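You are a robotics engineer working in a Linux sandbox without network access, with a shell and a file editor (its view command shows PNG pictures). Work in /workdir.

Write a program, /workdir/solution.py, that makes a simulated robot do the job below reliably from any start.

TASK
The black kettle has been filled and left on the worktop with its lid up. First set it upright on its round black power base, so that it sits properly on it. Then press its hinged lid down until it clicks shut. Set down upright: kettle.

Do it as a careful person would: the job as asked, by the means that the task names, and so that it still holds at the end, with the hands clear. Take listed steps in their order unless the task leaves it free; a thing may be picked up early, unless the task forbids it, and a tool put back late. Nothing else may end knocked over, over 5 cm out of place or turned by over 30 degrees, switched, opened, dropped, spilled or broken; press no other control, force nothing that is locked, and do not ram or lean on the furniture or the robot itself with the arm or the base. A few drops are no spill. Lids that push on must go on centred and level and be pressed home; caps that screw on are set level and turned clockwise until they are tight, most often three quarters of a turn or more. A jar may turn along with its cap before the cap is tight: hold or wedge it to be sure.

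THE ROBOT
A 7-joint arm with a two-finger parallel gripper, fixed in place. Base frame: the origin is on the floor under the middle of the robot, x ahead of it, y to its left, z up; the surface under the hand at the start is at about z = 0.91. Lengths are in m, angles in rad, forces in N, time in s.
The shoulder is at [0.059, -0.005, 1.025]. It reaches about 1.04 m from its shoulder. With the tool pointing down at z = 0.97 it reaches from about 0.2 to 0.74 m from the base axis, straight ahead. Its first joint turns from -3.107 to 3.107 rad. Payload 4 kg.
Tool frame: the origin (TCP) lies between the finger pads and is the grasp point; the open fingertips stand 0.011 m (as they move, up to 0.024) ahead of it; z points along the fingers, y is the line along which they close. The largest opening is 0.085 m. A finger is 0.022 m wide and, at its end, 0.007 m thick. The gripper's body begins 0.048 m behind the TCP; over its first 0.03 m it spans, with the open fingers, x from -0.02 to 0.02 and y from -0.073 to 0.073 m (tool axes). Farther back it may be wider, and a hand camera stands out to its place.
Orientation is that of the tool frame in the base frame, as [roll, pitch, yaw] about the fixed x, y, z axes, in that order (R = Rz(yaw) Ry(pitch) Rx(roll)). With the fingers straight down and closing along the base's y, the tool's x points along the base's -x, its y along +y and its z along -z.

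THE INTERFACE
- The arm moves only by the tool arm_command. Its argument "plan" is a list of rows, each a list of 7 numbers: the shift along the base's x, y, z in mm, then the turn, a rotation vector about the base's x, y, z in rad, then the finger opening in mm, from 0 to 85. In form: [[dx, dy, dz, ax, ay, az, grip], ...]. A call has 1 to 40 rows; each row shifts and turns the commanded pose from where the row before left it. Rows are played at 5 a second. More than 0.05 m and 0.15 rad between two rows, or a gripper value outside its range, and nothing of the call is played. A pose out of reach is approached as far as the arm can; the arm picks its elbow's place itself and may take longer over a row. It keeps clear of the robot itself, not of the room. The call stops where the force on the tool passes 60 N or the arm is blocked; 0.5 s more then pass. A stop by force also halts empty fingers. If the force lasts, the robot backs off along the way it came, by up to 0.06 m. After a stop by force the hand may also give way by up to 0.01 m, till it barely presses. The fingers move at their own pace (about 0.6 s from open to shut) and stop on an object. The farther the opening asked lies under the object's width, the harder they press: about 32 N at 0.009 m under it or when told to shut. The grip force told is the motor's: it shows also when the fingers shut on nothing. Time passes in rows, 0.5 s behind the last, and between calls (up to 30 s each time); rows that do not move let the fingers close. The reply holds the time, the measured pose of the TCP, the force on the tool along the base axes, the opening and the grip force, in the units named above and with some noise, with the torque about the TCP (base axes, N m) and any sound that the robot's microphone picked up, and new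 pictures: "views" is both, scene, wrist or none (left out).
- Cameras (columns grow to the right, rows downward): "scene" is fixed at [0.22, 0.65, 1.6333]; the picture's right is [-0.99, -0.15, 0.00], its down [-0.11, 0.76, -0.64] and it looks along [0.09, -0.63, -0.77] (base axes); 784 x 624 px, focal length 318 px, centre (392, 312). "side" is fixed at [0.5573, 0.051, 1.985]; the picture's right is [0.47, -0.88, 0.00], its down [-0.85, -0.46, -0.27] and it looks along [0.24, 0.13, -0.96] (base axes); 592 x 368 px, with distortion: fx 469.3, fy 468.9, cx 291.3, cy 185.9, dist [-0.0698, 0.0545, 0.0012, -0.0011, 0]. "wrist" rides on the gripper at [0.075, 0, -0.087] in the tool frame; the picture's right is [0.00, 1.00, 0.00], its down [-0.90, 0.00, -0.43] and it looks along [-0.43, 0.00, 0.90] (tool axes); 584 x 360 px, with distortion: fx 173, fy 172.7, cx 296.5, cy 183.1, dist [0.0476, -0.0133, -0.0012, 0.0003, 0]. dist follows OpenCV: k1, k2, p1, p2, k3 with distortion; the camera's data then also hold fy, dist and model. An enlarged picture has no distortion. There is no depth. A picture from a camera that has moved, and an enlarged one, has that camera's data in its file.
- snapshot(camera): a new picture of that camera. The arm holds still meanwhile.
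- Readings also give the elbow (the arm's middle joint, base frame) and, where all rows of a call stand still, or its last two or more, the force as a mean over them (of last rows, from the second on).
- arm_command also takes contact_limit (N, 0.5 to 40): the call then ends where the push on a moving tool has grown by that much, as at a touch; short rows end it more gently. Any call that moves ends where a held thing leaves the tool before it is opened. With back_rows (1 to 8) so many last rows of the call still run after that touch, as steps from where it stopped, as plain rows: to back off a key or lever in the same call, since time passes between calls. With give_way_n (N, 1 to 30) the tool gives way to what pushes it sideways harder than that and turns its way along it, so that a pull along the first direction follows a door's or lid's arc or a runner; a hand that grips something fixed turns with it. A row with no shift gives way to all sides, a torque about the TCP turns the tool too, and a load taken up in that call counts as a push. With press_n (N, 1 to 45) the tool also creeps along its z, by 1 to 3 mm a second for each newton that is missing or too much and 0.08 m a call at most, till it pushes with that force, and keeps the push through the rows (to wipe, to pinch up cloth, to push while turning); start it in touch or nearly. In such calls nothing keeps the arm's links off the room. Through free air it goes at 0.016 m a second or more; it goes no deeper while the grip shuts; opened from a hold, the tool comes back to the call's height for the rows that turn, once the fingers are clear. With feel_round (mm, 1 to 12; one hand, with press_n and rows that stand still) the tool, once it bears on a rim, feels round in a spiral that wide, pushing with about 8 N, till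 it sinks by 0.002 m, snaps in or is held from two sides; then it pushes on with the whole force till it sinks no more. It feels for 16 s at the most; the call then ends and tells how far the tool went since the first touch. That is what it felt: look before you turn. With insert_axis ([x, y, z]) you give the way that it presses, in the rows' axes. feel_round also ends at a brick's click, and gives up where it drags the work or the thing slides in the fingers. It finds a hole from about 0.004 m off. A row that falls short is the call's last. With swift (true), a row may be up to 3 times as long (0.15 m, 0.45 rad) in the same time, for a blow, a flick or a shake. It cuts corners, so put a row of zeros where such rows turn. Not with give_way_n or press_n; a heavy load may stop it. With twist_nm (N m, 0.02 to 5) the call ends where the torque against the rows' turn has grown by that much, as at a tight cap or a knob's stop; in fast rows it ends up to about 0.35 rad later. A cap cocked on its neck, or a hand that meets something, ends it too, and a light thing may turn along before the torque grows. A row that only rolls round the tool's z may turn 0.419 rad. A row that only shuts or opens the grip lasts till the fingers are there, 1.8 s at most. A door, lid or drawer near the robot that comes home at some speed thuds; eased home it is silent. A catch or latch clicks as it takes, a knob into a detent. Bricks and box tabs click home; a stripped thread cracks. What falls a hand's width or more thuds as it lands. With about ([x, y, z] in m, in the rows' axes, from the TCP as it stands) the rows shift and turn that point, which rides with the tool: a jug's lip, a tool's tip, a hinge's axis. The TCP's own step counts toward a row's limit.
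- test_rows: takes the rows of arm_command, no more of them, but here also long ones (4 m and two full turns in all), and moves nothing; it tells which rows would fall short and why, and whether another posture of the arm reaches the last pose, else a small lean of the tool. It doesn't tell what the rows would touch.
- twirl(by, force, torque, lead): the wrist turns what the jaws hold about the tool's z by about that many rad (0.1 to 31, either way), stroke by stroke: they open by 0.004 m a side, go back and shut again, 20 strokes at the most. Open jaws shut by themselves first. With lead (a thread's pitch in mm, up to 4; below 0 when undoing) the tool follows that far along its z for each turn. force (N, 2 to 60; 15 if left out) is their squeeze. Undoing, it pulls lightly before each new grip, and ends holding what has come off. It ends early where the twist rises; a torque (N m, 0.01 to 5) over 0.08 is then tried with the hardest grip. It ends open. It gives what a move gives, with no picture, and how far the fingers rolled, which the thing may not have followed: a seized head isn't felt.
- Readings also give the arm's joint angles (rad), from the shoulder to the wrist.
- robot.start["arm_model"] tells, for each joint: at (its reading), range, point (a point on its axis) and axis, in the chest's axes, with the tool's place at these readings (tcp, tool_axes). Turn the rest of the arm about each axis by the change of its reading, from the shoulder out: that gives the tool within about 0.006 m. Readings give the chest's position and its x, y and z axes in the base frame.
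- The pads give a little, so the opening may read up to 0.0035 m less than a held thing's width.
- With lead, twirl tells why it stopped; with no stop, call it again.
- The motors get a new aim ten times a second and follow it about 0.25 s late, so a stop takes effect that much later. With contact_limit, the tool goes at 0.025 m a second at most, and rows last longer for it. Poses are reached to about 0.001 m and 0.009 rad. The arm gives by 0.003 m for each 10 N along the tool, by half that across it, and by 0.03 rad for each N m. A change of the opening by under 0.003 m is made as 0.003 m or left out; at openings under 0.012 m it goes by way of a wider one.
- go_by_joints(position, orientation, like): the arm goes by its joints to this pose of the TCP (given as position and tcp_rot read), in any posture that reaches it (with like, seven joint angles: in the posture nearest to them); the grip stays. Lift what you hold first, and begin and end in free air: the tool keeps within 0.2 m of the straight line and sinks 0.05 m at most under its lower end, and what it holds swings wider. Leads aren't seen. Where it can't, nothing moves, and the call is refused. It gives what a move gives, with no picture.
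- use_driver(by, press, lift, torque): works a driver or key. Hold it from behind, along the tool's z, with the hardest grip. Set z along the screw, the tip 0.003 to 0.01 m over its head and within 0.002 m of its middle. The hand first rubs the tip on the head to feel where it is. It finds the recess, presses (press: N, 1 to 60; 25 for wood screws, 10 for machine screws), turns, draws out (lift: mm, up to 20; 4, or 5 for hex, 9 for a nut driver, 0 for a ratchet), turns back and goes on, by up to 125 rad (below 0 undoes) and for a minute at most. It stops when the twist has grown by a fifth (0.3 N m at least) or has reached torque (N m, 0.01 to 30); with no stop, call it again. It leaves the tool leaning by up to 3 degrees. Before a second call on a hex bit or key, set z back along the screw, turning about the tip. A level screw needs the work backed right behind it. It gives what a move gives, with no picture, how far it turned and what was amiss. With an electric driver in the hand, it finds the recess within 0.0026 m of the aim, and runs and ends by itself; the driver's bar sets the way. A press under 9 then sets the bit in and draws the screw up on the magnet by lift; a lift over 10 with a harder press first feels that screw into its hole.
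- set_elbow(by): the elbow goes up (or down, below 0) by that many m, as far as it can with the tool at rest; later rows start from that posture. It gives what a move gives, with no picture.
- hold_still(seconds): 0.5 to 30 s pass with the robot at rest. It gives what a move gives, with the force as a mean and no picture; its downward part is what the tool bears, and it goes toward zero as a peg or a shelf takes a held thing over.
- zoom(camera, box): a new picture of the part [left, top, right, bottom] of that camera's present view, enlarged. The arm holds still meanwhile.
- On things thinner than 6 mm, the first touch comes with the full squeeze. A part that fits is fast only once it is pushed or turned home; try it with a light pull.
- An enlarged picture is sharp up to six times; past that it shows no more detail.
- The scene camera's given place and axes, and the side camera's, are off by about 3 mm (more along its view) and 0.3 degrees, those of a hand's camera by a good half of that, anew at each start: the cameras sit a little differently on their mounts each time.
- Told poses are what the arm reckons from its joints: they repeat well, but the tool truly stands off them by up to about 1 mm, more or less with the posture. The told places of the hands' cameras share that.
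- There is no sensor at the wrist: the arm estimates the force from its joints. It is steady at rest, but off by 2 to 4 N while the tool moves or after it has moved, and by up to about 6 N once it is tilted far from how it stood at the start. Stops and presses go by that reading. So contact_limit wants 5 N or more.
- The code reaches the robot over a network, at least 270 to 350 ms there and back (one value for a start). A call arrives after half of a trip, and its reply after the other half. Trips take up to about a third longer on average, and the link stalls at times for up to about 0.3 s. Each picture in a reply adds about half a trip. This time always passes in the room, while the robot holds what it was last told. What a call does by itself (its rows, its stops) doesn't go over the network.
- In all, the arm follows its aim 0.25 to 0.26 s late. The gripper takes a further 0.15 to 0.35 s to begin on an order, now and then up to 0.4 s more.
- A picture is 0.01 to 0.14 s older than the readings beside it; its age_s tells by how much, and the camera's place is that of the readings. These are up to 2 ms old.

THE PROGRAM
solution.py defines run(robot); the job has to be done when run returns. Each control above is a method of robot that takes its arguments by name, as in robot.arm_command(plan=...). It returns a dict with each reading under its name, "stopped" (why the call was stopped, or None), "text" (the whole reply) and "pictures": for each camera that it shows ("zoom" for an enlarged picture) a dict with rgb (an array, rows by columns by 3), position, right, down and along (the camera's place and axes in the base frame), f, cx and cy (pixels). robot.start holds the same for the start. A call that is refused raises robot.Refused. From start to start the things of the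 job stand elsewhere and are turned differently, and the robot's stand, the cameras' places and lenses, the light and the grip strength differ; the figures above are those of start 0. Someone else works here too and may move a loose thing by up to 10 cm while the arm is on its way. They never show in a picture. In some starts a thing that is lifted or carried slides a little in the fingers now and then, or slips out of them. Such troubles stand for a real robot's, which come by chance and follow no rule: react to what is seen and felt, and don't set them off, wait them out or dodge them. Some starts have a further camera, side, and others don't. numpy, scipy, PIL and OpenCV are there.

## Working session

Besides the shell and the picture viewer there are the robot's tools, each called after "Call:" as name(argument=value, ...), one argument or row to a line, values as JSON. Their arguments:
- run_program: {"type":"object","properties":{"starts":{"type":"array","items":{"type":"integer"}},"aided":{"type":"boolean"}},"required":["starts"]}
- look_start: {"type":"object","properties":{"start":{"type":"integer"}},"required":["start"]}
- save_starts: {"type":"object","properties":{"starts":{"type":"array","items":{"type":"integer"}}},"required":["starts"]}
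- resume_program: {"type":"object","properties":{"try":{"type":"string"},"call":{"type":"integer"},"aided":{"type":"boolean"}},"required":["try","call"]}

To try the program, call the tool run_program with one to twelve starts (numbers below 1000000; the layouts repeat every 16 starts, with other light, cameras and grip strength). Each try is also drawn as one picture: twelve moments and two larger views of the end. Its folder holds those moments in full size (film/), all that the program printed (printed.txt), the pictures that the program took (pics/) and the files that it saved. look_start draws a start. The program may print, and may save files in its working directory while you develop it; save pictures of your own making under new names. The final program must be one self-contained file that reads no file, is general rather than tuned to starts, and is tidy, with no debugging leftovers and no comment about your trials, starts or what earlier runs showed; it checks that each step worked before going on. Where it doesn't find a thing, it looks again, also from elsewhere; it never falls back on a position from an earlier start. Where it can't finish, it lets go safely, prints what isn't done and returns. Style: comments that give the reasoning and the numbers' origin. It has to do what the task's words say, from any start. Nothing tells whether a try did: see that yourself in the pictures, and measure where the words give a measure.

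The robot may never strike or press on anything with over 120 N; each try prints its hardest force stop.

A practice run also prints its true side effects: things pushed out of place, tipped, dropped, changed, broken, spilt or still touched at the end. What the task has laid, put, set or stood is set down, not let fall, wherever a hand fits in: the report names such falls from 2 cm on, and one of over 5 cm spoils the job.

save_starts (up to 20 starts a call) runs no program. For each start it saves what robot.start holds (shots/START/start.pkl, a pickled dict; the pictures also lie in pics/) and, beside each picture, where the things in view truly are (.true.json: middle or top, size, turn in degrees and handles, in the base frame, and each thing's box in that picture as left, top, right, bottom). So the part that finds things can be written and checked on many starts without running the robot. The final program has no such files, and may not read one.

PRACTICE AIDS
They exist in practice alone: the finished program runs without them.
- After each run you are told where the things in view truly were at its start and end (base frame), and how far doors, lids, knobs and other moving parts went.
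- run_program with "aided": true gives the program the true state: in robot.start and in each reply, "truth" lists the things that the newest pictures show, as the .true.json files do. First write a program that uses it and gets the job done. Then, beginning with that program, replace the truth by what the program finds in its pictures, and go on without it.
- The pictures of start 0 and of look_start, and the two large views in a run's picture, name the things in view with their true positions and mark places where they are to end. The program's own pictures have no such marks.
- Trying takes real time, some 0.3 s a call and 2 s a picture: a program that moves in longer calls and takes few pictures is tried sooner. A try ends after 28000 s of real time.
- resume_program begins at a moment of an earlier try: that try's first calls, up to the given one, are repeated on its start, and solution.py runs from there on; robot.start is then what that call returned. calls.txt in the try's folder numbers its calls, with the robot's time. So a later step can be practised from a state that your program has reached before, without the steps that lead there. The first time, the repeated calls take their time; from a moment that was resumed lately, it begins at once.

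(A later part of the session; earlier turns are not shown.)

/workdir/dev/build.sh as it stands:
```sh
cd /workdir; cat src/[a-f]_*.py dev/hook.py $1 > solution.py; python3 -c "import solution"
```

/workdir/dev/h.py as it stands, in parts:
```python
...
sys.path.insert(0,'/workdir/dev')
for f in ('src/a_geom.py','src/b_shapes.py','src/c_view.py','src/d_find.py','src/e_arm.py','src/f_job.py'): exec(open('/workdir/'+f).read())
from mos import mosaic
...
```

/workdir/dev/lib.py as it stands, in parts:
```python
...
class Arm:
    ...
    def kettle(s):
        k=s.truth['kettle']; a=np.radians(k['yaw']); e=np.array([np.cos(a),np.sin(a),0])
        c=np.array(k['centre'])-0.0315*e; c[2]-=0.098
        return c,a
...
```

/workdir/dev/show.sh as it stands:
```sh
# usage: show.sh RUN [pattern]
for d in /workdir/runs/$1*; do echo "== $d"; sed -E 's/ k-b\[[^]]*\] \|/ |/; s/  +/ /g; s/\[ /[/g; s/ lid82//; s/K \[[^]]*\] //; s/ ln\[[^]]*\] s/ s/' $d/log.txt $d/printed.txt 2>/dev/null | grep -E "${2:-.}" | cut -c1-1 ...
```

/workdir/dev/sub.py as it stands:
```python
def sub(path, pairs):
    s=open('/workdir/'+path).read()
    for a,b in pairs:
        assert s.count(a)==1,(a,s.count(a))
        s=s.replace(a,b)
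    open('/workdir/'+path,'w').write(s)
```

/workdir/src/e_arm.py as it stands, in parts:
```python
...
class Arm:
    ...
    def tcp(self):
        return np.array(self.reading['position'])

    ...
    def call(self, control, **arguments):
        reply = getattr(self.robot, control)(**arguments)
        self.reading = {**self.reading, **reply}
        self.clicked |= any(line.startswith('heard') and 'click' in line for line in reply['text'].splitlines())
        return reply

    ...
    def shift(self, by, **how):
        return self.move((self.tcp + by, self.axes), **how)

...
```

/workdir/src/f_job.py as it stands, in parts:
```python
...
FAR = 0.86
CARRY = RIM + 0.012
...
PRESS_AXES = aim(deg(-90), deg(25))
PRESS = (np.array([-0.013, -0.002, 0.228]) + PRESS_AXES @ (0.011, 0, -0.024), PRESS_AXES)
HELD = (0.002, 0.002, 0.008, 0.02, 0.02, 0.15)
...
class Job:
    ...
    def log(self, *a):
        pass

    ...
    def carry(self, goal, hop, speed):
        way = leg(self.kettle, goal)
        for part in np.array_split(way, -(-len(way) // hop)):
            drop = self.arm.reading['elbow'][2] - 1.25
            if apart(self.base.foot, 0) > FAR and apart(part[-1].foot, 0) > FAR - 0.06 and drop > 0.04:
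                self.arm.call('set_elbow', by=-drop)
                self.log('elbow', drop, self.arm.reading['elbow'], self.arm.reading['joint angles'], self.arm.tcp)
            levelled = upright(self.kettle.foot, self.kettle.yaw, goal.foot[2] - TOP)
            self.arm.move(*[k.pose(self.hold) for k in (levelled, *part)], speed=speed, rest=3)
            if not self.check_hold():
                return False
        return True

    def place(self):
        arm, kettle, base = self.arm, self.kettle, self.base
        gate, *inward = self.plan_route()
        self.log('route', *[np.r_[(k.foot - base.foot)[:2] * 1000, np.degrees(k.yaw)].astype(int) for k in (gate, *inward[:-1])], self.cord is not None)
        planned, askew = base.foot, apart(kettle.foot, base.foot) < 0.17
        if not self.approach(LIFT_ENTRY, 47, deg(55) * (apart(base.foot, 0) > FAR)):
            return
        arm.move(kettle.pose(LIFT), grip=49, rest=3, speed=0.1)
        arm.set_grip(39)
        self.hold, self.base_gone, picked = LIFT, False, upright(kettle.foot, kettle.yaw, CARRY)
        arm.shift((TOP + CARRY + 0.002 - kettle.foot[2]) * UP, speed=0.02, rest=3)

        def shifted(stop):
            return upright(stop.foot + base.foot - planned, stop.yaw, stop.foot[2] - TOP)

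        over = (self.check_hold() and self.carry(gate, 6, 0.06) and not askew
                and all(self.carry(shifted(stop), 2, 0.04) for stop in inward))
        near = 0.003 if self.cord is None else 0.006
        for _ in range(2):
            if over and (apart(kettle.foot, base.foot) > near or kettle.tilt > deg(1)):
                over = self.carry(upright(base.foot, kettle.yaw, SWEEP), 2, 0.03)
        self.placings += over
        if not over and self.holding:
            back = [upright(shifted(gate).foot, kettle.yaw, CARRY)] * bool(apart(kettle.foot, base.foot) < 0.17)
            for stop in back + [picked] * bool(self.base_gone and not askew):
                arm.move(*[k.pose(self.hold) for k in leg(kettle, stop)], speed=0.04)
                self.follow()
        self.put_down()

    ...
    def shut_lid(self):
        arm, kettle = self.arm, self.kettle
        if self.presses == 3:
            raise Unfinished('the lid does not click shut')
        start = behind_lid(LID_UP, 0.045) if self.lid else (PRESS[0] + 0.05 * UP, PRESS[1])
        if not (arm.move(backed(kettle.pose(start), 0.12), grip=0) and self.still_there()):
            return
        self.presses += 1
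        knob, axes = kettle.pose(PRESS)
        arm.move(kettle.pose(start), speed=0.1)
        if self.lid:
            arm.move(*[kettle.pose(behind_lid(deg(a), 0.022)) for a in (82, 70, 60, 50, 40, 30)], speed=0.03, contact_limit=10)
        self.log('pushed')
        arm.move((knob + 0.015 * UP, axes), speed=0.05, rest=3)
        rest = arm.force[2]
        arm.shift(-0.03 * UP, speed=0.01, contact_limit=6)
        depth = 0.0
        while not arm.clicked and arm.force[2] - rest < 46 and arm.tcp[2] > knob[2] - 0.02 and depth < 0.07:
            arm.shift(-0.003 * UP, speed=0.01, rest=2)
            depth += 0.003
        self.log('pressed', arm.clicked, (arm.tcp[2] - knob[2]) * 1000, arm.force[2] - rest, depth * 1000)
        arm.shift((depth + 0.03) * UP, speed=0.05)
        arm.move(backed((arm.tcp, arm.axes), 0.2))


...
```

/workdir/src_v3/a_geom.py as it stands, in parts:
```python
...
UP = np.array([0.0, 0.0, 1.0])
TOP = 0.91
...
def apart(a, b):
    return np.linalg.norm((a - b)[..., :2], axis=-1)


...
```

Call:
run_program(
  starts=[29,37,18,30],
  aided=true,
)

```text
start 29: the program ran to its end; ended at 192 s after 88 calls; force stops 0; side effects: none; picture: runs/035_start29/film.png
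truly, at the start (base frame, m): kettle middle [0.68, 0.1, 1.008], turned 157.0 degrees; kettle base top [0.887, -0.221, 0.927], turned 52.0 degrees; kettle lid middle [0.659, 0.108, 1.166], turned to 81.9 degrees (shut 0.0, open 82.0); hob power key middle [0.367, -0.063, 0.916], slid to -0.0 (shut 0.0, open 0.002); hob minus key middle [0.339, -0.091, 0.916], slid to -0.0 (shut 0.0, open 0.002); hob plus key middle [0.31, -0.12, 0.916], slid to -0.0 (shut 0.0, open 0.002); hob one zone key middle [0.268, -0.162, 0.916], slid to -0.0 (shut 0.0, open 0.002); pan lid middle [0.438, -0.269, 1.021], turned -135.0 degrees; hob two zone key middle [0.24, -0.19, 0.916], slid to -0.0 (shut 0.0, open 0.002); hob three zone key middle [0.211, -0.218, 0.916], slid to -0.0 (shut 0.0, open 0.002); saucepan middle [0.422, -0.322, 0.967], turned -107.0 degrees; dryer dial middle [0.371, -0.043, 0.762], turned to 0.0 degrees (shut 0.0, open 300.0); hob four zone key middle [0.183, -0.247, 0.916], slid to -0.0 (shut 0.0, open 0.002); kettle switch middle [0.695, 0.198, 0.932], turned to -0.0 degrees (shut 0.0, open 14.0); pan lid middle [0.643, -0.325, 1.031], turned -135.0 degrees
truly, at the end (base frame, m): kettle middle [0.881, -0.213, 1.024], turned 119.0 degrees; kettle base top [0.895, -0.246, 0.927], turned 77.0 degrees; kettle lid middle [0.894, -0.238, 1.125], turned to -0.0 degrees (shut 0.0, open 82.0); pan lid middle [0.643, -0.325, 1.031], turned -135.0 degrees; pan lid middle [0.438, -0.269, 1.021], turned -135.0 degrees
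truly, parts that move: kettle lid turns from 0 (shut) to 82 (open) degrees: 81.9 at the start, -0 to 82 on the way, -0 at the end; hob power key slides from 0 (shut) to 2 (open) mm: -0 at the start, -0 to -0 on the way, -0 at the end; hob minus key slides from 0 (shut) to 2 (open) mm: -0 at the start, -0 to -0 on the way, -0 at the end; hob plus key slides from 0 (shut) to 2 (open) mm: -0 at the start, -0 to -0 on the way, -0 at the end; hob one zone key slides from 0 (shut) to 2 (open) mm: -0 at the start, -0 to -0 on the way, -0 at the end; hob two zone key slides from 0 (shut) to 2 (open) mm: -0 at the start, -0 to -0 on the way, -0 at the end; hob three zone key slides from 0 (shut) to 2 (open) mm: -0 at the start, -0 to -0 on the way, -0 at the end; dryer dial turns from 0 (shut) to 300 (open) degrees: 0 at the start, 0 to 0 on the way, 0 at the end
Done; lean 0.6

start 37: the program ran to its end; ended at 330 s after 163 calls; force stops 0; side effects: none; picture: runs/035_start37/film.png
truly, at the start (base frame, m): kettle middle [0.519, -0.42, 1.008], turned 92.0 degrees; kettle base top [0.489, -0.777, 0.927], turned -165.0 degrees; kettle lid middle [0.518, -0.398, 1.166], turned to 81.9 degrees (shut 0.0, open 82.0)
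truly, at the end (base frame, m): kettle middle [0.503, -0.753, 1.024], turned 58.0 degrees; kettle base top [0.489, -0.777, 0.927], turned -165.0 degrees; kettle lid middle [0.488, -0.777, 1.125], turned to -0.0 degrees (shut 0.0, open 82.0)
truly, parts that move: kettle lid turns from 0 (shut) to 82 (open) degrees: 81.9 at the start, -0 to 82 on the way, -0 at the end; hob power key slides from 0 (shut) to 2 (open) mm: -0 at the start, -0 to -0 on the way, -0 at the end; hob minus key slides from 0 (shut) to 2 (open) mm: -0 at the start, -0 to -0 on the way, -0 at the end; hob plus key slides from 0 (shut) to 2 (open) mm: -0 at the start, -0 to -0 on the way, -0 at the end; hob one zone key slides from 0 (shut) to 2 (open) mm: -0 at the start, -0 to -0 on the way, -0 at the end; grease filter flap turns from 0 (shut) to 70 (open) degrees: 0.4 at the start, 0.4 to 0.4 on the way, 0.4 at the end; kettle socket switch turns from 0 (shut) to 16 (open) degrees: 16 at the start, 16 to 16 on the way, 16 at the end; kettle switch turns from 0 (shut) to 14 (open) degrees: -0 at the start, -0 to -0 on the way, 0 at the end
Done; lean 0.2

start 18: the program ran to its end; ended at 176 s after 82 calls; force stops 0; side effects: none; picture: runs/035_start18/film.png
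truly, at the start (base frame, m): kettle middle [0.625, 0.229, 1.008], turned 119.0 degrees; kettle base top [0.805, -0.117, 0.927], turned 55.0 degrees; kettle lid middle [0.614, 0.248, 1.166], turned to 81.9 degrees (shut 0.0, open 82.0); hob power key middle [0.332, -0.028, 0.916], slid to -0.0 (shut 0.0, open 0.002); hob minus key middle [0.303, -0.056, 0.916], slid to -0.0 (shut 0.0, open 0.002); hob plus key middle [0.275, -0.084, 0.916], slid to -0.0 (shut 0.0, open 0.002); kettle switch middle [0.697, 0.297, 0.932], turned to -0.0 degrees (shut 0.0, open 14.0); pan lid middle [0.403, -0.233, 1.021], turned -135.0 degrees; dryer water tank middle [0.636, 0.131, 0.762], slid to 0.0 (shut 0.0, open 0.26); hob one zone key middle [0.233, -0.127, 0.916], slid to -0.0 (shut 0.0, open 0.002); saucepan middle [0.387, -0.287, 0.967], turned -107.0 degrees; dryer dial middle [0.336, -0.008, 0.762], turned to 0.0 degrees (shut 0.0, open 300.0); kettle cord middle [0.819, -0.138, 1.03]; pan lid middle [0.608, -0.29, 1.031], turned -135.0 degrees; kettle base middle [0.805, -0.117, 0.921], turned 55.0 degrees; stew pan middle [0.608, -0.29, 0.964], turned -135.0 degrees
truly, at the end (base frame, m): kettle middle [0.787, -0.11, 1.024], turned 128.0 degrees; kettle base top [0.806, -0.14, 0.927], turned 72.0 degrees; kettle lid middle [0.804, -0.132, 1.125], turned to -0.0 degrees (shut 0.0, open 82.0); hob power key middle [0.332, -0.028, 0.916], slid to -0.0 (shut 0.0, open 0.002); pan lid middle [0.403, -0.233, 1.021], turned -135.0 degrees; hob minus key middle [0.303, -0.056, 0.916], slid to -0.0 (shut 0.0, open 0.002)
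truly, parts that move: kettle lid turns from 0 (shut) to 82 (open) degrees: 81.9 at the start, -0 to 82 on the way, -0 at the end; hob power key slides from 0 (shut) to 2 (open) mm: -0 at the start, -0 to -0 on the way, -0 at the end; hob minus key slides from 0 (shut) to 2 (open) mm: -0 at the start, -0 to -0 on the way, -0 at the end; hob plus key slides from 0 (shut) to 2 (open) mm: -0 at the start, -0 to -0 on the way, -0 at the end; kettle switch turns from 0 (shut) to 14 (open) degrees: -0 at the start, -0 to -0 on the way, 0 at the end; dryer water tank slides from 0 (shut) to 260 (open) mm: 0 at the start, 0 to 0 on the way, 0 at the end; hob one zone key slides from 0 (shut) to 2 (open) mm: -0 at the start, -0 to -0 on the way, -0 at the end; dryer dial turns from 0 (shut) to 300 (open) degrees: 0 at the start, 0 to 0 on the way, 0 at the end
Done; lean 0.7

start 30: the program ran to its end; ended at 159 s after 74 calls; force stops 0; side effects: none; picture: runs/035_start30/film.png
truly, at the start (base frame, m): kettle middle [0.71, 0.178, 1.008], turned 108.0 degrees; kettle base top [0.823, -0.149, 0.927], turned 58.0 degrees; kettle lid middle [0.703, 0.199, 1.166], turned to 81.9 degrees (shut 0.0, open 82.0); hob power key middle [0.332, -0.098, 0.916], slid to -0.0 (shut 0.0, open 0.002); hob minus key middle [0.303, -0.127, 0.916], slid to -0.0 (shut 0.0, open 0.002); hob plus key middle [0.275, -0.155, 0.916], slid to -0.0 (shut 0.0, open 0.002); dryer water tank middle [0.636, 0.06, 0.762], slid to 0.0 (shut 0.0, open 0.26); pan lid middle [0.403, -0.304, 1.021], turned -135.0 degrees; kettle switch middle [0.794, 0.231, 0.932], turned to -0.0 degrees (shut 0.0, open 14.0); dryer dial middle [0.336, -0.079, 0.762], turned to 0.0 degrees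 (shut 0.0, open 300.0); hob one zone key middle [0.233, -0.197, 0.916], slid to -0.0 (shut 0.0, open 0.002); kettle cord middle [0.827, -0.192, 1.03]; dryer power button middle [0.288, -0.129, 0.795], slid to -0.0 (shut 0.0, open 0.003); saucepan middle [0.387, -0.357, 0.967], turned -107.0 degrees; toaster browning dial middle [0.892, 0.048, 0.948], turned to 100.0 degrees (shut 0.0, open 250.0); kettle base middle [0.823, -0.149, 0.921], turned 58.0 degrees
truly, at the end (base frame, m): kettle middle [0.805, -0.125, 1.024], turned 131.0 degrees; kettle base top [0.822, -0.152, 0.927], turned 61.0 degrees; kettle lid middle [0.823, -0.147, 1.125], turned to -0.0 degrees (shut 0.0, open 82.0); hob power key middle [0.332, -0.098, 0.916], slid to -0.0 (shut 0.0, open 0.002)
truly, parts that move: kettle lid turns from 0 (shut) to 82 (open) degrees: 81.9 at the start, -0 to 81.9 on the way, -0 at the end; hob power key slides from 0 (shut) to 2 (open) mm: -0 at the start, -0 to -0 on the way, -0 at the end; hob minus key slides from 0 (shut) to 2 (open) mm: -0 at the start, -0 to -0 on the way, -0 at the end; hob plus key slides from 0 (shut) to 2 (open) mm: -0 at the start, -0 to -0 on the way, -0 at the end; dryer water tank slides from 0 (shut) to 260 (open) mm: 0 at the start, 0 to 0 on the way, 0 at the end; kettle switch turns from 0 (shut) to 14 (open) degrees: -0 at the start, -0 to -0 on the way, 0 at the end; dryer dial turns from 0 (shut) to 300 (open) degrees: 0 at the start, 0 to 0 on the way, 0 at the end; hob one zone key slides from 0 (shut) to 2 (open) mm: -0 at the start, -0 to -0 on the way, -0 at the end
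Done; lean 1.5
```

```bash
cd /workdir && sh dev/show.sh 035_start29 | grep -vE "swing \[|find" | sed -E 's/ q\[.*//' | cut -c1-150 | sed -n '6,40p'; sh dev/show.sh 035_start37 | grep -vE "swing \[|find" | sed -E 's/ q\[.*//' | cut -c1-150 | sed -n '7,70p';  sh dev/show.sh 035_start18 | tail -22 | grep -E "hold|down|base|ready" | sed -E 's/ q\[.*//'; sh dev/show.sh 035_start30 | tail -22 | grep -E "hold|down|base|ready"| sed -E 's/ q\[.*//'
```

```text
 37.1 ready y158 s0.58 B s0.71 | eK[-3 0 0] ey0.8 eB[-1 2] T k-b[-178 309 0] ln[0. 0.2] by52 | F[3 -2 4] g47.3/0
 51.3 hold y157 s0.66 B s0.45 | eK[0 -2 -4] ey-0.2 eB[-4 3] T k-b[-179 309 32] ln[1.4 -0.2] by52 n18 | F[2 -3 -10] g44.4/20
 56.0 hold y134 s0.77 B s0.21 | eK[0 0 -2] ey0.8 eB[-4 3] T k-b[-152 238 40] ln[0.7 -0.1] by52 n4 | F[2 -3 -10] g44.9/20
 61.4 hold y111 s0.74 B s0.00 | eK[0 -1 -3] ey0.8 eB[-4 3] T k-b[-126 172 37] ln[-0.1 -0. ] by52 n0 | F[2 -3 -8] g44.9/21
 64.8 hold y110 s0.73 B s0.00 | eK[1 -2 -2] ey1.2 eB[-4 3] T k-b[-108 141 29] ln[-0.5 -0.4] by52 n0 | F[1 -2 -9] g44.9/21
 69.6 elbow 0.1 [0.27, -0.29, 1.25] [-0.91, 1.02, -1.47, 1.75, -1.35, -0.48, 2.83] [0.74, 0.04, 1.05]
 74.2 hold y109 s0.74 B s0.08 | eK[1 -2 -2] ey0.7 eB[-4 3] T k-b[-90 111 28] ln[-0.9 -1.4] by52 n4 | F[0 -2 -7] g44.9/21
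 80.5 elbow 0.1 [0.26, -0.25, 1.31] [-0.87, 0.86, -1.16, 1.66, 1.28, 0.15, 0.09] [0.76, 0.01, 1.05]
 83.3 hold y112 s0.79 B s0.39 | eK[2 -2 -3] ey1.4 eB[-2 2] T k-b[-61 83 30] ln[-0.6 -0. ] by52 n11 | F[2 -3 -8] g44.9/21
 87.0 hold y112 s0.74 B s0.45 | eK[1 -3 -3] ey0.9 eB[-2 3] T k-b[-37 55 30] ln[-0.7 0.8] by52 n26 | F[0 -1 -8] g44.9/21
 91.0 hold y113 s0.67 B s0.72 | eK[1 -3 -4] ey0.8 eB[-1 1] T k-b[-7 42 31] ln[-0.7 0.9] by52 n49 | F[1 -2 -9] g44.9/22
 94.2 hold y110 s0.67 B s0.70 | eK[1 -3 -3] ey0.6 eB[-1 0] T k-b[10 22 30] ln[-0.5 -0.5] by53 n57 | F[0 -1 -10] g44.9/22
 97.4 hold y116 s0.55 B s0.58 | eK[-2 -2 -5] ey0.9 eB[-3 4] T k-b[7 22 32] ln[0.1 2.2] by65 n56 | F[1 -2 -8] g44.9/21
100.4 hold y117 s0.70 B s0.64 | eK[-1 -3 -4] ey0.3 eB[-3 2] T k-b[2 16 29] ln[0.6 2.1] by70 n59 | F[0 -1 -8] g44.4/21
103.4 hold y119 s0.67 B s0.54 | eK[-1 -3 -3] ey0.2 eB[-3 1] T k-b[3 11 31] ln[0. 1.4] by75 n61 | F[1 -1 -9] g44.9/20
 STOP stopped in row 14: the force on the tool changed by as much as was asked; the commanded po
107.6 down y119 s0.67 B s0.54 | eK[3 1 -4] ey2.0 eB[-2 2] T k-b[1 5 18] ln[2. 0.4] by77 | F[2 -3 -3] g44.0/18
127.7 kettle y116 s0.53 B s0.54 | eK[-3 0 0] ey-0.9 eB[-2 1] T k-b[-2 5 16] ln[-0.1 -0.2] by77 | F[0 -3 4] g46.7/0
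134.7 base y116 s0.52 B s0.64 | eK[-2 -1 -1] ey-0.6 eB[2 0] T k-b[-2 5 16] ln[-0.1 -0.2] by77 | F[0 -4 3] g46.7/0
142.0 ready y118 s0.58 B s0.64 | eK[0 2 -3] ey1.0 eB[2 0] T k-b[-2 5 16] ln[-0.1 -0.2] by77 | F[2 -4 5] g0.0/22
150.3 pushed y118 s0.58 B s0.64 | eK[0 2 -3] ey1.0 eB[2 0] T k-b[-2 5 16] ln[-0.1 -0.2] by77 lid3 | F[1 -4 5] g0.0/23
 STOP stopped in row 14: the force on the tool changed by as much as was asked; the commanded po
 heard: click 170.3
170.3 pressed 1.0 -20.4 10.9 27.0
182.4 kettle y117 s0.46 B s0.64 | eK[-3 0 -1] ey-1.1 eB[1 0] T k-b[1 6 16] ln[-0.2 -0. ] by77 lid-0 | F[1 -4 4] g0.0/24
190.1 base y117 s0.50 B s0.59 | eK[-1 -2 -2] ey-1.0 eB[1 0] T k-b[1 6 16] ln[-0.2 -0. ] by77 lid-0 | F[1 -3 4] g0.0/23
Done; lean 0.6
 23.4 route [3.0, 205.0, 57.0] [-17.0, 57.0, 57.0] 0.0
 REFUSED go_by_joints it found no way there; nothing moved [0.33, -0.37, 1.28] [-1.1, -0.35, 0.0, 2.15, -0.0, 0.0, 0.0]
 34.6 ready y91 s0.57 B s0.62 | eK[0 -1 0] ey-0.8 eB[0 -2] T k-b[31 326 0] ln[0. 0.] by-165 | F[-2 3 3] g47.2/0
 47.9 hold y93 s0.65 B s0.00 | eK[0 -1 -1] ey-0.5 eB[0 -2] T k-b[35 325 39] ln[1.5 0.9] by-165 n0 | F[-3 2 -14] g45.2/21
 51.6 hold y72 s0.57 B s0.54 | eK[1 -1 -1] ey-0.7 eB[-1 -3] T k-b[15 256 35] ln[0.7 0.7] by-165 n12 | F[-2 3 -13] g45.2/21
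 55.8 hold y58 s0.78 B s0.60 | eK[1 -3 -1] ey0.9 eB[-1 -3] T k-b[2 204 36] ln[0.1 0.2] by-165 n21 | F[-2 3 -12] g45.2/21
 59.1 hold y58 s0.78 B s0.53 | eK[1 -3 -1] ey0.7 eB[-1 -2] T k-b[-3 168 35] ln[0.1 0.4] by-165 n18 | F[-1 4 -11] g45.2/21
 64.3 elbow 0.13 [0.02, -0.35, 1.26] [-1.64, 1.0, -1.42, 1.71, -1.19, -0.61, 2.59] [0.56, -0.51, 1.05]
 68.0 hold y57 s0.78 B s0.43 | eK[2 -3 -1] ey0.7 eB[-1 -1] T k-b[-10 133 35] ln[0.1 0.6] by-165 n15 | F[-2 2 -12] g45.2/22
 72.3 hold y58 s0.77 B s0.51 | eK[2 -4 0] ey0.8 eB[-1 -2] T k-b[-14 94 35] ln[0.1 0.5] by-165 n25 | F[-2 3 -12] g45.2/22
 75.0 hold y57 s0.53 B s0.62 | eK[4 -4 -1] ey0.7 eB[-1 -3] T k-b[-19 70 36] ln[0.3 0.4] by-165 n52 | F[-2 4 -13] g45.2/22
 77.1 hold y57 s0.53 B s0.65 | eK[5 -3 -1] ey0.7 eB[-1 -3] T k-b[-21 66 39] ln[1.3 0.4] by-165 n51 | F[-1 4 -11] g45.2/22
 79.1 hold y56 s0.52 B s0.67 | eK[4 -2 -1] ey0.8 eB[-1 -3] T k-b[-21 64 39] ln[1.1 0.7] by-165 n51 | F[-2 3 -13] g45.2/22
 81.2 hold y56 s0.70 B s0.64 | eK[3 -3 -1] ey0.7 eB[-1 -3] T k-b[-21 64 27] ln[0.6 -0.2] by-165 n50 | F[-2 2 -12] g45.2/22
 83.3 hold y56 s0.62 B s0.72 | eK[2 -2 -2] ey0.5 eB[-2 -3] T k-b[-19 59 27] ln[0.4 0.1] by-165 n51 | F[-2 4 -13] g45.2/22
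 85.5 hold y56 s0.55 B s0.64 | eK[3 -3 0] ey0.4 eB[-1 -3] T k-b[-20 53 28] ln[0.7 0. ] by-165 n49 | F[-2 3 -11] g45.2/22
 87.6 hold y55 s0.53 B s0.66 | eK[2 -4 0] ey0.6 eB[-1 -3] T k-b[-20 51 28] ln[0.7 0.4] by-165 n50 | F[-2 4 -12] g45.2/21
 STOP stopped in row 10: the force on the tool changed by as much as was asked; the commanded po
 90.9 down y55 s0.53 B s0.66 | eK[4 0 -5] ey2.1 eB[-1 -3] T k-b[-23 47 26] ln[3.2 3. ] by-165 | F[-1 4 -5] g45.2/17
 REFUSED go_by_joints it found no way there; nothing moved [0.3, -0.4, 1.28] [-1.21, -0.34, 0.0, 2.14, 0.0, -0.0, -0.0]
110.6 kettle y54 s0.55 B s0.66 | eK[1 -4 -1] ey0.6 eB[-1 -3] T k-b[-24 54 23] ln[-0.1 0. ] by-165 | F[-2 4 1] g46.0/0
118.3 base y54 s0.58 B s0.65 | eK[0 -3 0] ey0.5 eB[-2 -5] T k-b[-24 54 23] ln[-0.1 0. ] by-165 | F[-1 2 2] g46.0/0
118.3 route [-7.0, 209.0, 56.0] [-2.0, 59.0, 56.0] 0.0
 REFUSED go_by_joints it found no way there; nothing moved [0.35, -0.36, 1.28] [-1.04, -0.36, 0.0, 2.15, -0.0, 0.0, 0.0]
129.6 ready y54 s0.63 B s0.65 | eK[-1 0 4] ey0.7 eB[-2 -5] T k-b[-24 54 23] ln[-0.1 0. ] by-165 | F[-1 3 2] g46.0/0
141.8 hold y53 s0.49 B s0.64 | eK[1 4 1] ey2.2 eB[1 -7] T k-b[-25 54 27] ln[0.9 1.7] by-165 n48 | F[0 3 -12] g42.8/20
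145.7 hold y53 s0.66 B s0.42 | eK[-2 2 2] ey1.5 eB[0 -8] T k-b[-23 130 40] ln[4.7 1.2] by-165 n14 | F[-1 4 -13] g43.2/21
150.5 hold y56 s0.70 B s0.53 | eK[-1 0 2] ey1.7 eB[0 -9] T k-b[-9 202 38] ln[1.6 1.7] by-165 n15 | F[-2 3 -13] g43.2/22
 STOP stopped in row 24: the force on the tool changed by as much as was asked; the commanded po
156.6 down y57 s0.70 B s0.53 | eK[-2 0 2] ey1.5 eB[0 -9] T k-b[-9 201 3] ln[2.4 1.8] by-165 | F[-1 3 -5] g43.2/22
 REFUSED go_by_joints it found no way there; nothing moved [0.35, -0.36, 1.28] [-1.04, -0.36, 0.0, 2.15, -0.0, 0.0, 0.0]
 REFUSED go_by_joints it found no way there; nothing moved [0.29, -0.34, 1.28] [-1.17, -0.42, 0.0, 1.93, -0.45, 0.63, 0.52]
 REFUSED go_by_joints it found no way there; nothing moved [0.35, -0.36, 1.28] [-1.04, -0.36, 0.0, 2.15, -0.0, 0.0, 0.0]
178.1 kettle y57 s0.45 B s0.53 | eK[2 -2 0] ey0.9 eB[0 -9] T k-b[-7 206 0] ln[-0.2 -0.2] by-165 | F[-1 3 1] g46.4/0
181.7 base y57 s0.45 B s0.53 | eK[2 -2 0] ey0.9 eB[0 -4] T k-b[-7 206 0] ln[-0.2 -0.2] by-165 | F[-1 3 3] g46.4/0
181.7 route [3.0, 205.0, 57.0] [-17.0, 57.0, 57.0] 0.0
 REFUSED go_by_joints it found no way there; nothing moved [0.32, -0.38, 1.28] [-1.12, -0.35, 0.0, 2.15, -0.0, 0.0, 0.0]
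193.7 ready y56 s0.51 B s0.53 | eK[-1 -2 0] ey-0.0 eB[0 -4] T k-b[-7 206 0] ln[-0.2 -0.2] by-165 | F[-2 3 1] g46.4/0
207.9 hold y57 s0.76 B s0.58 | eK[0 -1 0] ey0.7 eB[-1 -4] T k-b[-8 203 40] ln[1.6 0.1] by-165 n17 | F[-2 3 -11] g44.8/20
210.2 hold y56 s0.77 B s0.58 | eK[0 -2 1] ey1.0 eB[-1 -4] T k-b[1 205 34] ln[0. 0.1] by-165 n19 | F[-2 3 -12] g44.8/21
213.5 hold y56 s0.78 B s0.51 | eK[0 -2 0] ey1.0 eB[-1 -3] T k-b[-5 167 35] ln[0. 0.1] by-165 n17 | F[-2 3 -12] g44.8/21
219.3 elbow 0.13 [0.21, -0.15, 1.39] [-0.77, 0.52, 0.25, 1.74, 1.21, -0.45, -0.5] [0.56, -0.51, 1.04]
222.9 hold y56 s0.80 B s0.48 | eK[-1 -1 0] ey0.4 eB[-2 -4] T k-b[-9 131 36] ln[0. -0.] by-165 n17 | F[-2 4 -12] g44.8/21
227.2 elbow 0.13 [0.21, -0.17, 1.38] [-0.82, 0.56, 0.25, 1.64, 1.35, -0.49, -0.62] [0.55, -0.54, 1.05]
230.0 hold y57 s0.78 B s0.53 | eK[1 -2 1] ey0.8 eB[-2 -4] T k-b[-15 93 34] ln[0.1 -0. ] by-165 n23 | F[-2 3 -12] g44.8/21
234.1 elbow 0.12 [0.21, -0.19, 1.36] [-0.88, 0.63, 0.27, 1.54, 1.44, -0.55, -0.72] [0.55, -0.58, 1.04]
236.9 hold y56 s0.51 B s0.67 | eK[0 0 1] ey0.4 eB[-2 -4] T k-b[-21 54 33] ln[0.3 0.1] by-165 n50 | F[-2 3 -12] g44.8/20
240.8 elbow 0.1 [0.22, -0.22, 1.35] [-0.92, 0.69, 0.3, 1.42, 1.53, -0.6, -0.82] [0.54, -0.62, 1.04]
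243.2 hold y57 s0.52 B s0.71 | eK[0 -1 1] ey0.4 eB[-1 -5] T k-b[-11 26 23] ln[0.1 -0.1] by-165 n43 | F[-2 2 -10] g44.8/22
246.9 elbow 0.08 [0.28, -0.22, 1.31] [-0.77, 0.83, 0.65, 1.29, 1.43, -0.81, -0.93] [0.55, -0.65, 1.03]
 STOP stopped in row 9: the arm was blocked; the commanded pose is now the measured one
250.0 hold y59 s0.65 B s0.71 | eK[-1 3 -2] ey0.3 eB[-1 -5] T k-b[1 -6 18] ln[1.4 0. ] by-165 n27 | F[-3 2 -7] g44.8/19
252.6 hold y59 s0.59 B s0.70 | eK[1 3 -3] ey0.8 eB[-1 -5] T k-b[-1 -6 18] ln[1.3 0.6] by-165 n29 | F[-2 4 -9] g44.8/20
 STOP stopped in row 11: the force on the tool changed by as much as was asked; the commanded po
256.0 down y60 s0.59 B s0.70 | eK[3 1 -3] ey1.7 eB[-1 -5] T k-b[-3 -6 20] ln[2.5 1. ] by-165 | F[0 3 -5] g44.8/19
 REFUSED go_by_joints it found no way there; nothing moved [0.28, -0.41, 1.28] [-1.24, -0.34, 0.0, 2.14, 0.0, -0.0, -0.0]
275.9 kettle y58 s0.51 B s0.70 | eK[-4 5 6] ey-0.3 eB[-1 -5] T k-b[-3 -2 16] ln[-0.1 -0.1] by-165 | F[-2 2 2] g46.4/0
283.4 base y58 s0.51 B s0.67 | eK[0 -1 1] ey-0.2 eB[0 -6] T k-b[-3 -2 16] ln[-0.1 -0.1] by-165 | F[-1 2 2] g46.4/0
289.1 ready y58 s0.54 B s0.67 | eK[-2 2 2] ey-0.1 eB[0 -6] T k-b[-3 -2 16] ln[-0.1 -0.1] by-165 | F[-1 4 3] g0.0/32
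297.3 pushed y58 s0.54 B s0.67 | eK[-2 2 2] ey-0.1 eB[0 -6] T k-b[-3 -2 16] ln[-0.1 -0.1] by-165 lid3 | F[-2 4 2] g0.0/32
 STOP stopped in row 12: the force on the tool changed by as much as was asked; the commanded po
 heard: click 307.4
307.4 pressed 1.0 -2.34 8.1 9.0
 REFUSED go_by_joints it found no way there; nothing moved [0.23, -0.44, 1.28] [-1.37, -0.32, 0.0, 2.13, 0.0, -0.0, -0.0]
 89.0 hold y127 s0.73 B s0.76 | eK[1 0 -3] ey0.5 eB[-1 -1] T k-b[4 11 29] ln[0.7 1. ] by68 n56 | F[0 6 -14] g44.8/21
 91.9 hold y129 s0.72 B s0.74 | eK[0 0 -2] ey0.3 eB[0 -1] T k-b[2 6 29] ln[0.5 0.7] by72 n60 | F[1 2 -15] g44.8/21
 95.8 down y129 s0.72 B s0.74 | eK[-1 -1 -2] ey0.2 eB[0 -1] T k-b[4 6 18] ln[1.6 1. ] by72 | F[2 1 -10] g44.5/21
125.1 base y129 s0.60 B s0.60 | eK[0 1 0] ey0.7 eB[1 -1] T k-b[0 5 16] ln[-0.1 -0.2] by72 | F[-1 3 0] g46.4/0
131.2 ready y128 s0.53 B s0.60 | eK[-3 2 -1] ey-0.2 eB[1 -1] T k-b[0 5 16] ln[-0.1 -0.2] by72 | F[3 3 0] g0.0/34
173.3 base y129 s0.56 B s0.58 | eK[0 1 -3] ey0.7 eB[-1 -1] T k-b[0 5 16] ln[-0. -0.2] by72 lid-0 | F[1 0 0] g0.0/34
 76.2 hold y128 s0.75 B s0.74 | eK[2 -1 -1] ey-0.3 eB[1 -1] T k-b[11 17 27] ln[-0.7 -1.3] by60 n56 | F[-4 -1 -12] g44.5/22
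 79.6 hold y130 s0.68 B s0.71 | eK[0 -4 0] ey-1.2 eB[1 -1] T k-b[3 4 28] ln[-0.6 0.6] by61 n59 | F[-1 1 -12] g44.5/22
 83.4 down y130 s0.68 B s0.71 | eK[-2 -4 -2] ey-1.9 eB[1 -1] T k-b[5 3 18] ln[1.1 0.7] by61 | F[0 0 -7] g44.5/22
110.0 base y132 s0.54 B s0.60 | eK[3 -3 -3] ey0.1 eB[1 -2] T k-b[4 4 16] ln[-0.1 0.1] by61 | F[0 1 1] g46.1/0
116.0 ready y132 s0.53 B s0.60 | eK[1 -1 -2] ey0.6 eB[1 -2] T k-b[4 4 16] ln[-0.1 0.1] by61 | F[0 1 1] g0.0/30
156.7 base y132 s0.53 B s0.61 | eK[5 -6 -5] ey0.5 eB[-1 -1] T k-b[4 4 16] ln[-0.1 0.1] by61 lid-0 | F[0 0 1] g0.0/30
```

```bash
cd /workdir && ls runs/035_start29/film; tail -28 runs/035_start29/calls.txt | head -22 | tr '\n' ';'; grep -E "pushed|ready" runs/035_start29/log.txt | sed 's/.*| F/F/'; grep -h "pressed" runs/03[045]*/{log,printed}.txt 2>/dev/null; python3 - <<'E'
import cv2,glob
fs=sorted(glob.glob('/workdir/runs/035_start29/film/*'))
print(fs[-8:])
E
```

```text
00_0s.png
01_19s.png
02_34s.png
03_51s.png
04_61s.png
05_87s.png
06_100s.png
07_126s.png
08_136s.png
09_159s.png
10_178s.png
11_192s.png
61 136.7 s zoom;62 142.0 s arm_command;63 142.3 s zoom;64 142.8 s zoom;65 145.3 s arm_command;66 150.3 s arm_command;67 151.9 s arm_command;68 155.6 s arm_command;69 157.1 s arm_command;70 158.8 s arm_command;71 160.6 s arm_command;72 162.2 s arm_command;73 163.8 s arm_command;74 165.4 s arm_command;75 167.1 s arm_command;76 168.7 s arm_command;77 170.3 s arm_command;78 172.7 s arm_command;79 175.3 s arm_command;80 177.6 s arm_command;81 182.4 s go_by_joints;82 182.7 s zoom;F[ 3 -2  4] g47.3/0 q[-1.2  1.  -1.3  1.8 -0.1  0.7  1.7]
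F[ 2 -4  5] g0.0/22 q[-1.2  0.7 -0.9  1.2 -0.7  0.8  1.4]
F[ 1 -4  5] g0.0/23 q[-0.8  1.  -0.7  0.5 -0.5  1.1  1.2]
137.1 pressed   1.0 -1.67 11.0 15.0
134.7 pressed   1.0 -0.65 9.8 9.0
181.1 pressed   1.0 -3.16 15.7 15.0
170.4 pressed   1.0 -2.18 12.1 12.0
153.1 pressed   1.0 -2.14 14.9 15.0
170.3 pressed   1.0 -20.4 10.9 27.0
136.3 pressed   1.0 -0.37 10.7 12.0
307.4 pressed   1.0 -2.34 8.1 9.0
179.7 pressed   1.0 -0.41 11.3 12.0
137.4 pressed   1.0 -0.97 9.9 15.0
188.8 pressed   1.0 -6.44 8.2 9.0
893.5 pressed   1.0 -3.85 16.6 18.0
['/workdir/runs/035_start29/film/04_61s.png', '/workdir/runs/035_start29/film/05_87s.png', '/workdir/runs/035_start29/film/06_100s.png', '/workdir/runs/035_start29/film/07_126s.png', '/workdir/runs/035_start29/film/08_136s.png', '/workdir/runs/035_start29/film/09_159s.png', '/workdir/runs/035_start29/film/10_178s.png', '/workdir/runs/035_start29/film/11_192s.png']
```

View /workdir/runs/035_start29/film.png

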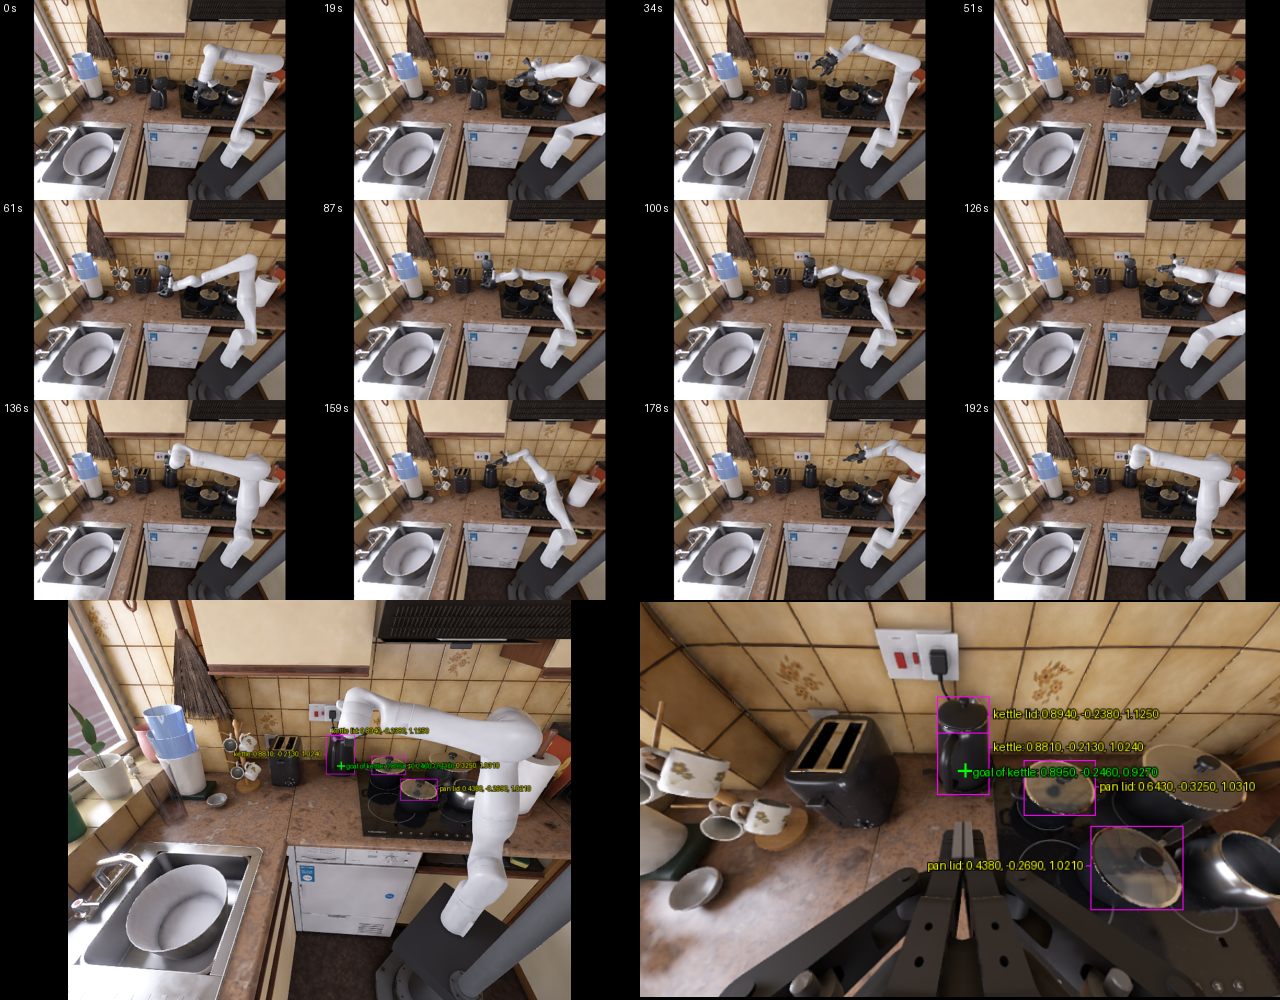

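```bash
cd /workdir && python3 - <<'E'
exec(open('dev/sub.py').read())
sub('src/f_job.py',[
("""            drop = self.arm.reading['elbow'][2] - 1.25
            if apart(self.base.foot, 0) > FAR and apart(part[-1].foot, 0) > FAR - 0.06 and drop > 0.04:
                self.arm.call('set_elbow', by=-drop)
                self.log('elbow', drop, self.arm.reading['elbow'], self.arm.reading['joint angles'], self.arm.tcp)
""",""),
("np.array([-0.013, -0.002, 0.228])","np.array([-0.013, -0.006, 0.228])"),
("arm.tcp[2] > knob[2] - 0.02 and","arm.tcp[2] > knob[2] - 0.03 and"),
("""        self.placings += over
""","""        over = over and apart(kettle.foot, base.foot) < 0.016
        self.placings += over
"""),
("""        arm.shift((TOP + CARRY + 0.002 - kettle.foot[2]) * UP, speed=0.02, rest=3)
""","""        gate.foot[2] += 0.008 * askew
        arm.shift((gate.foot[2] + 0.002 - kettle.foot[2]) * UP, speed=0.02, rest=3)
"""),
])
E
sh dev/build.sh
```

```text
(no output)
```

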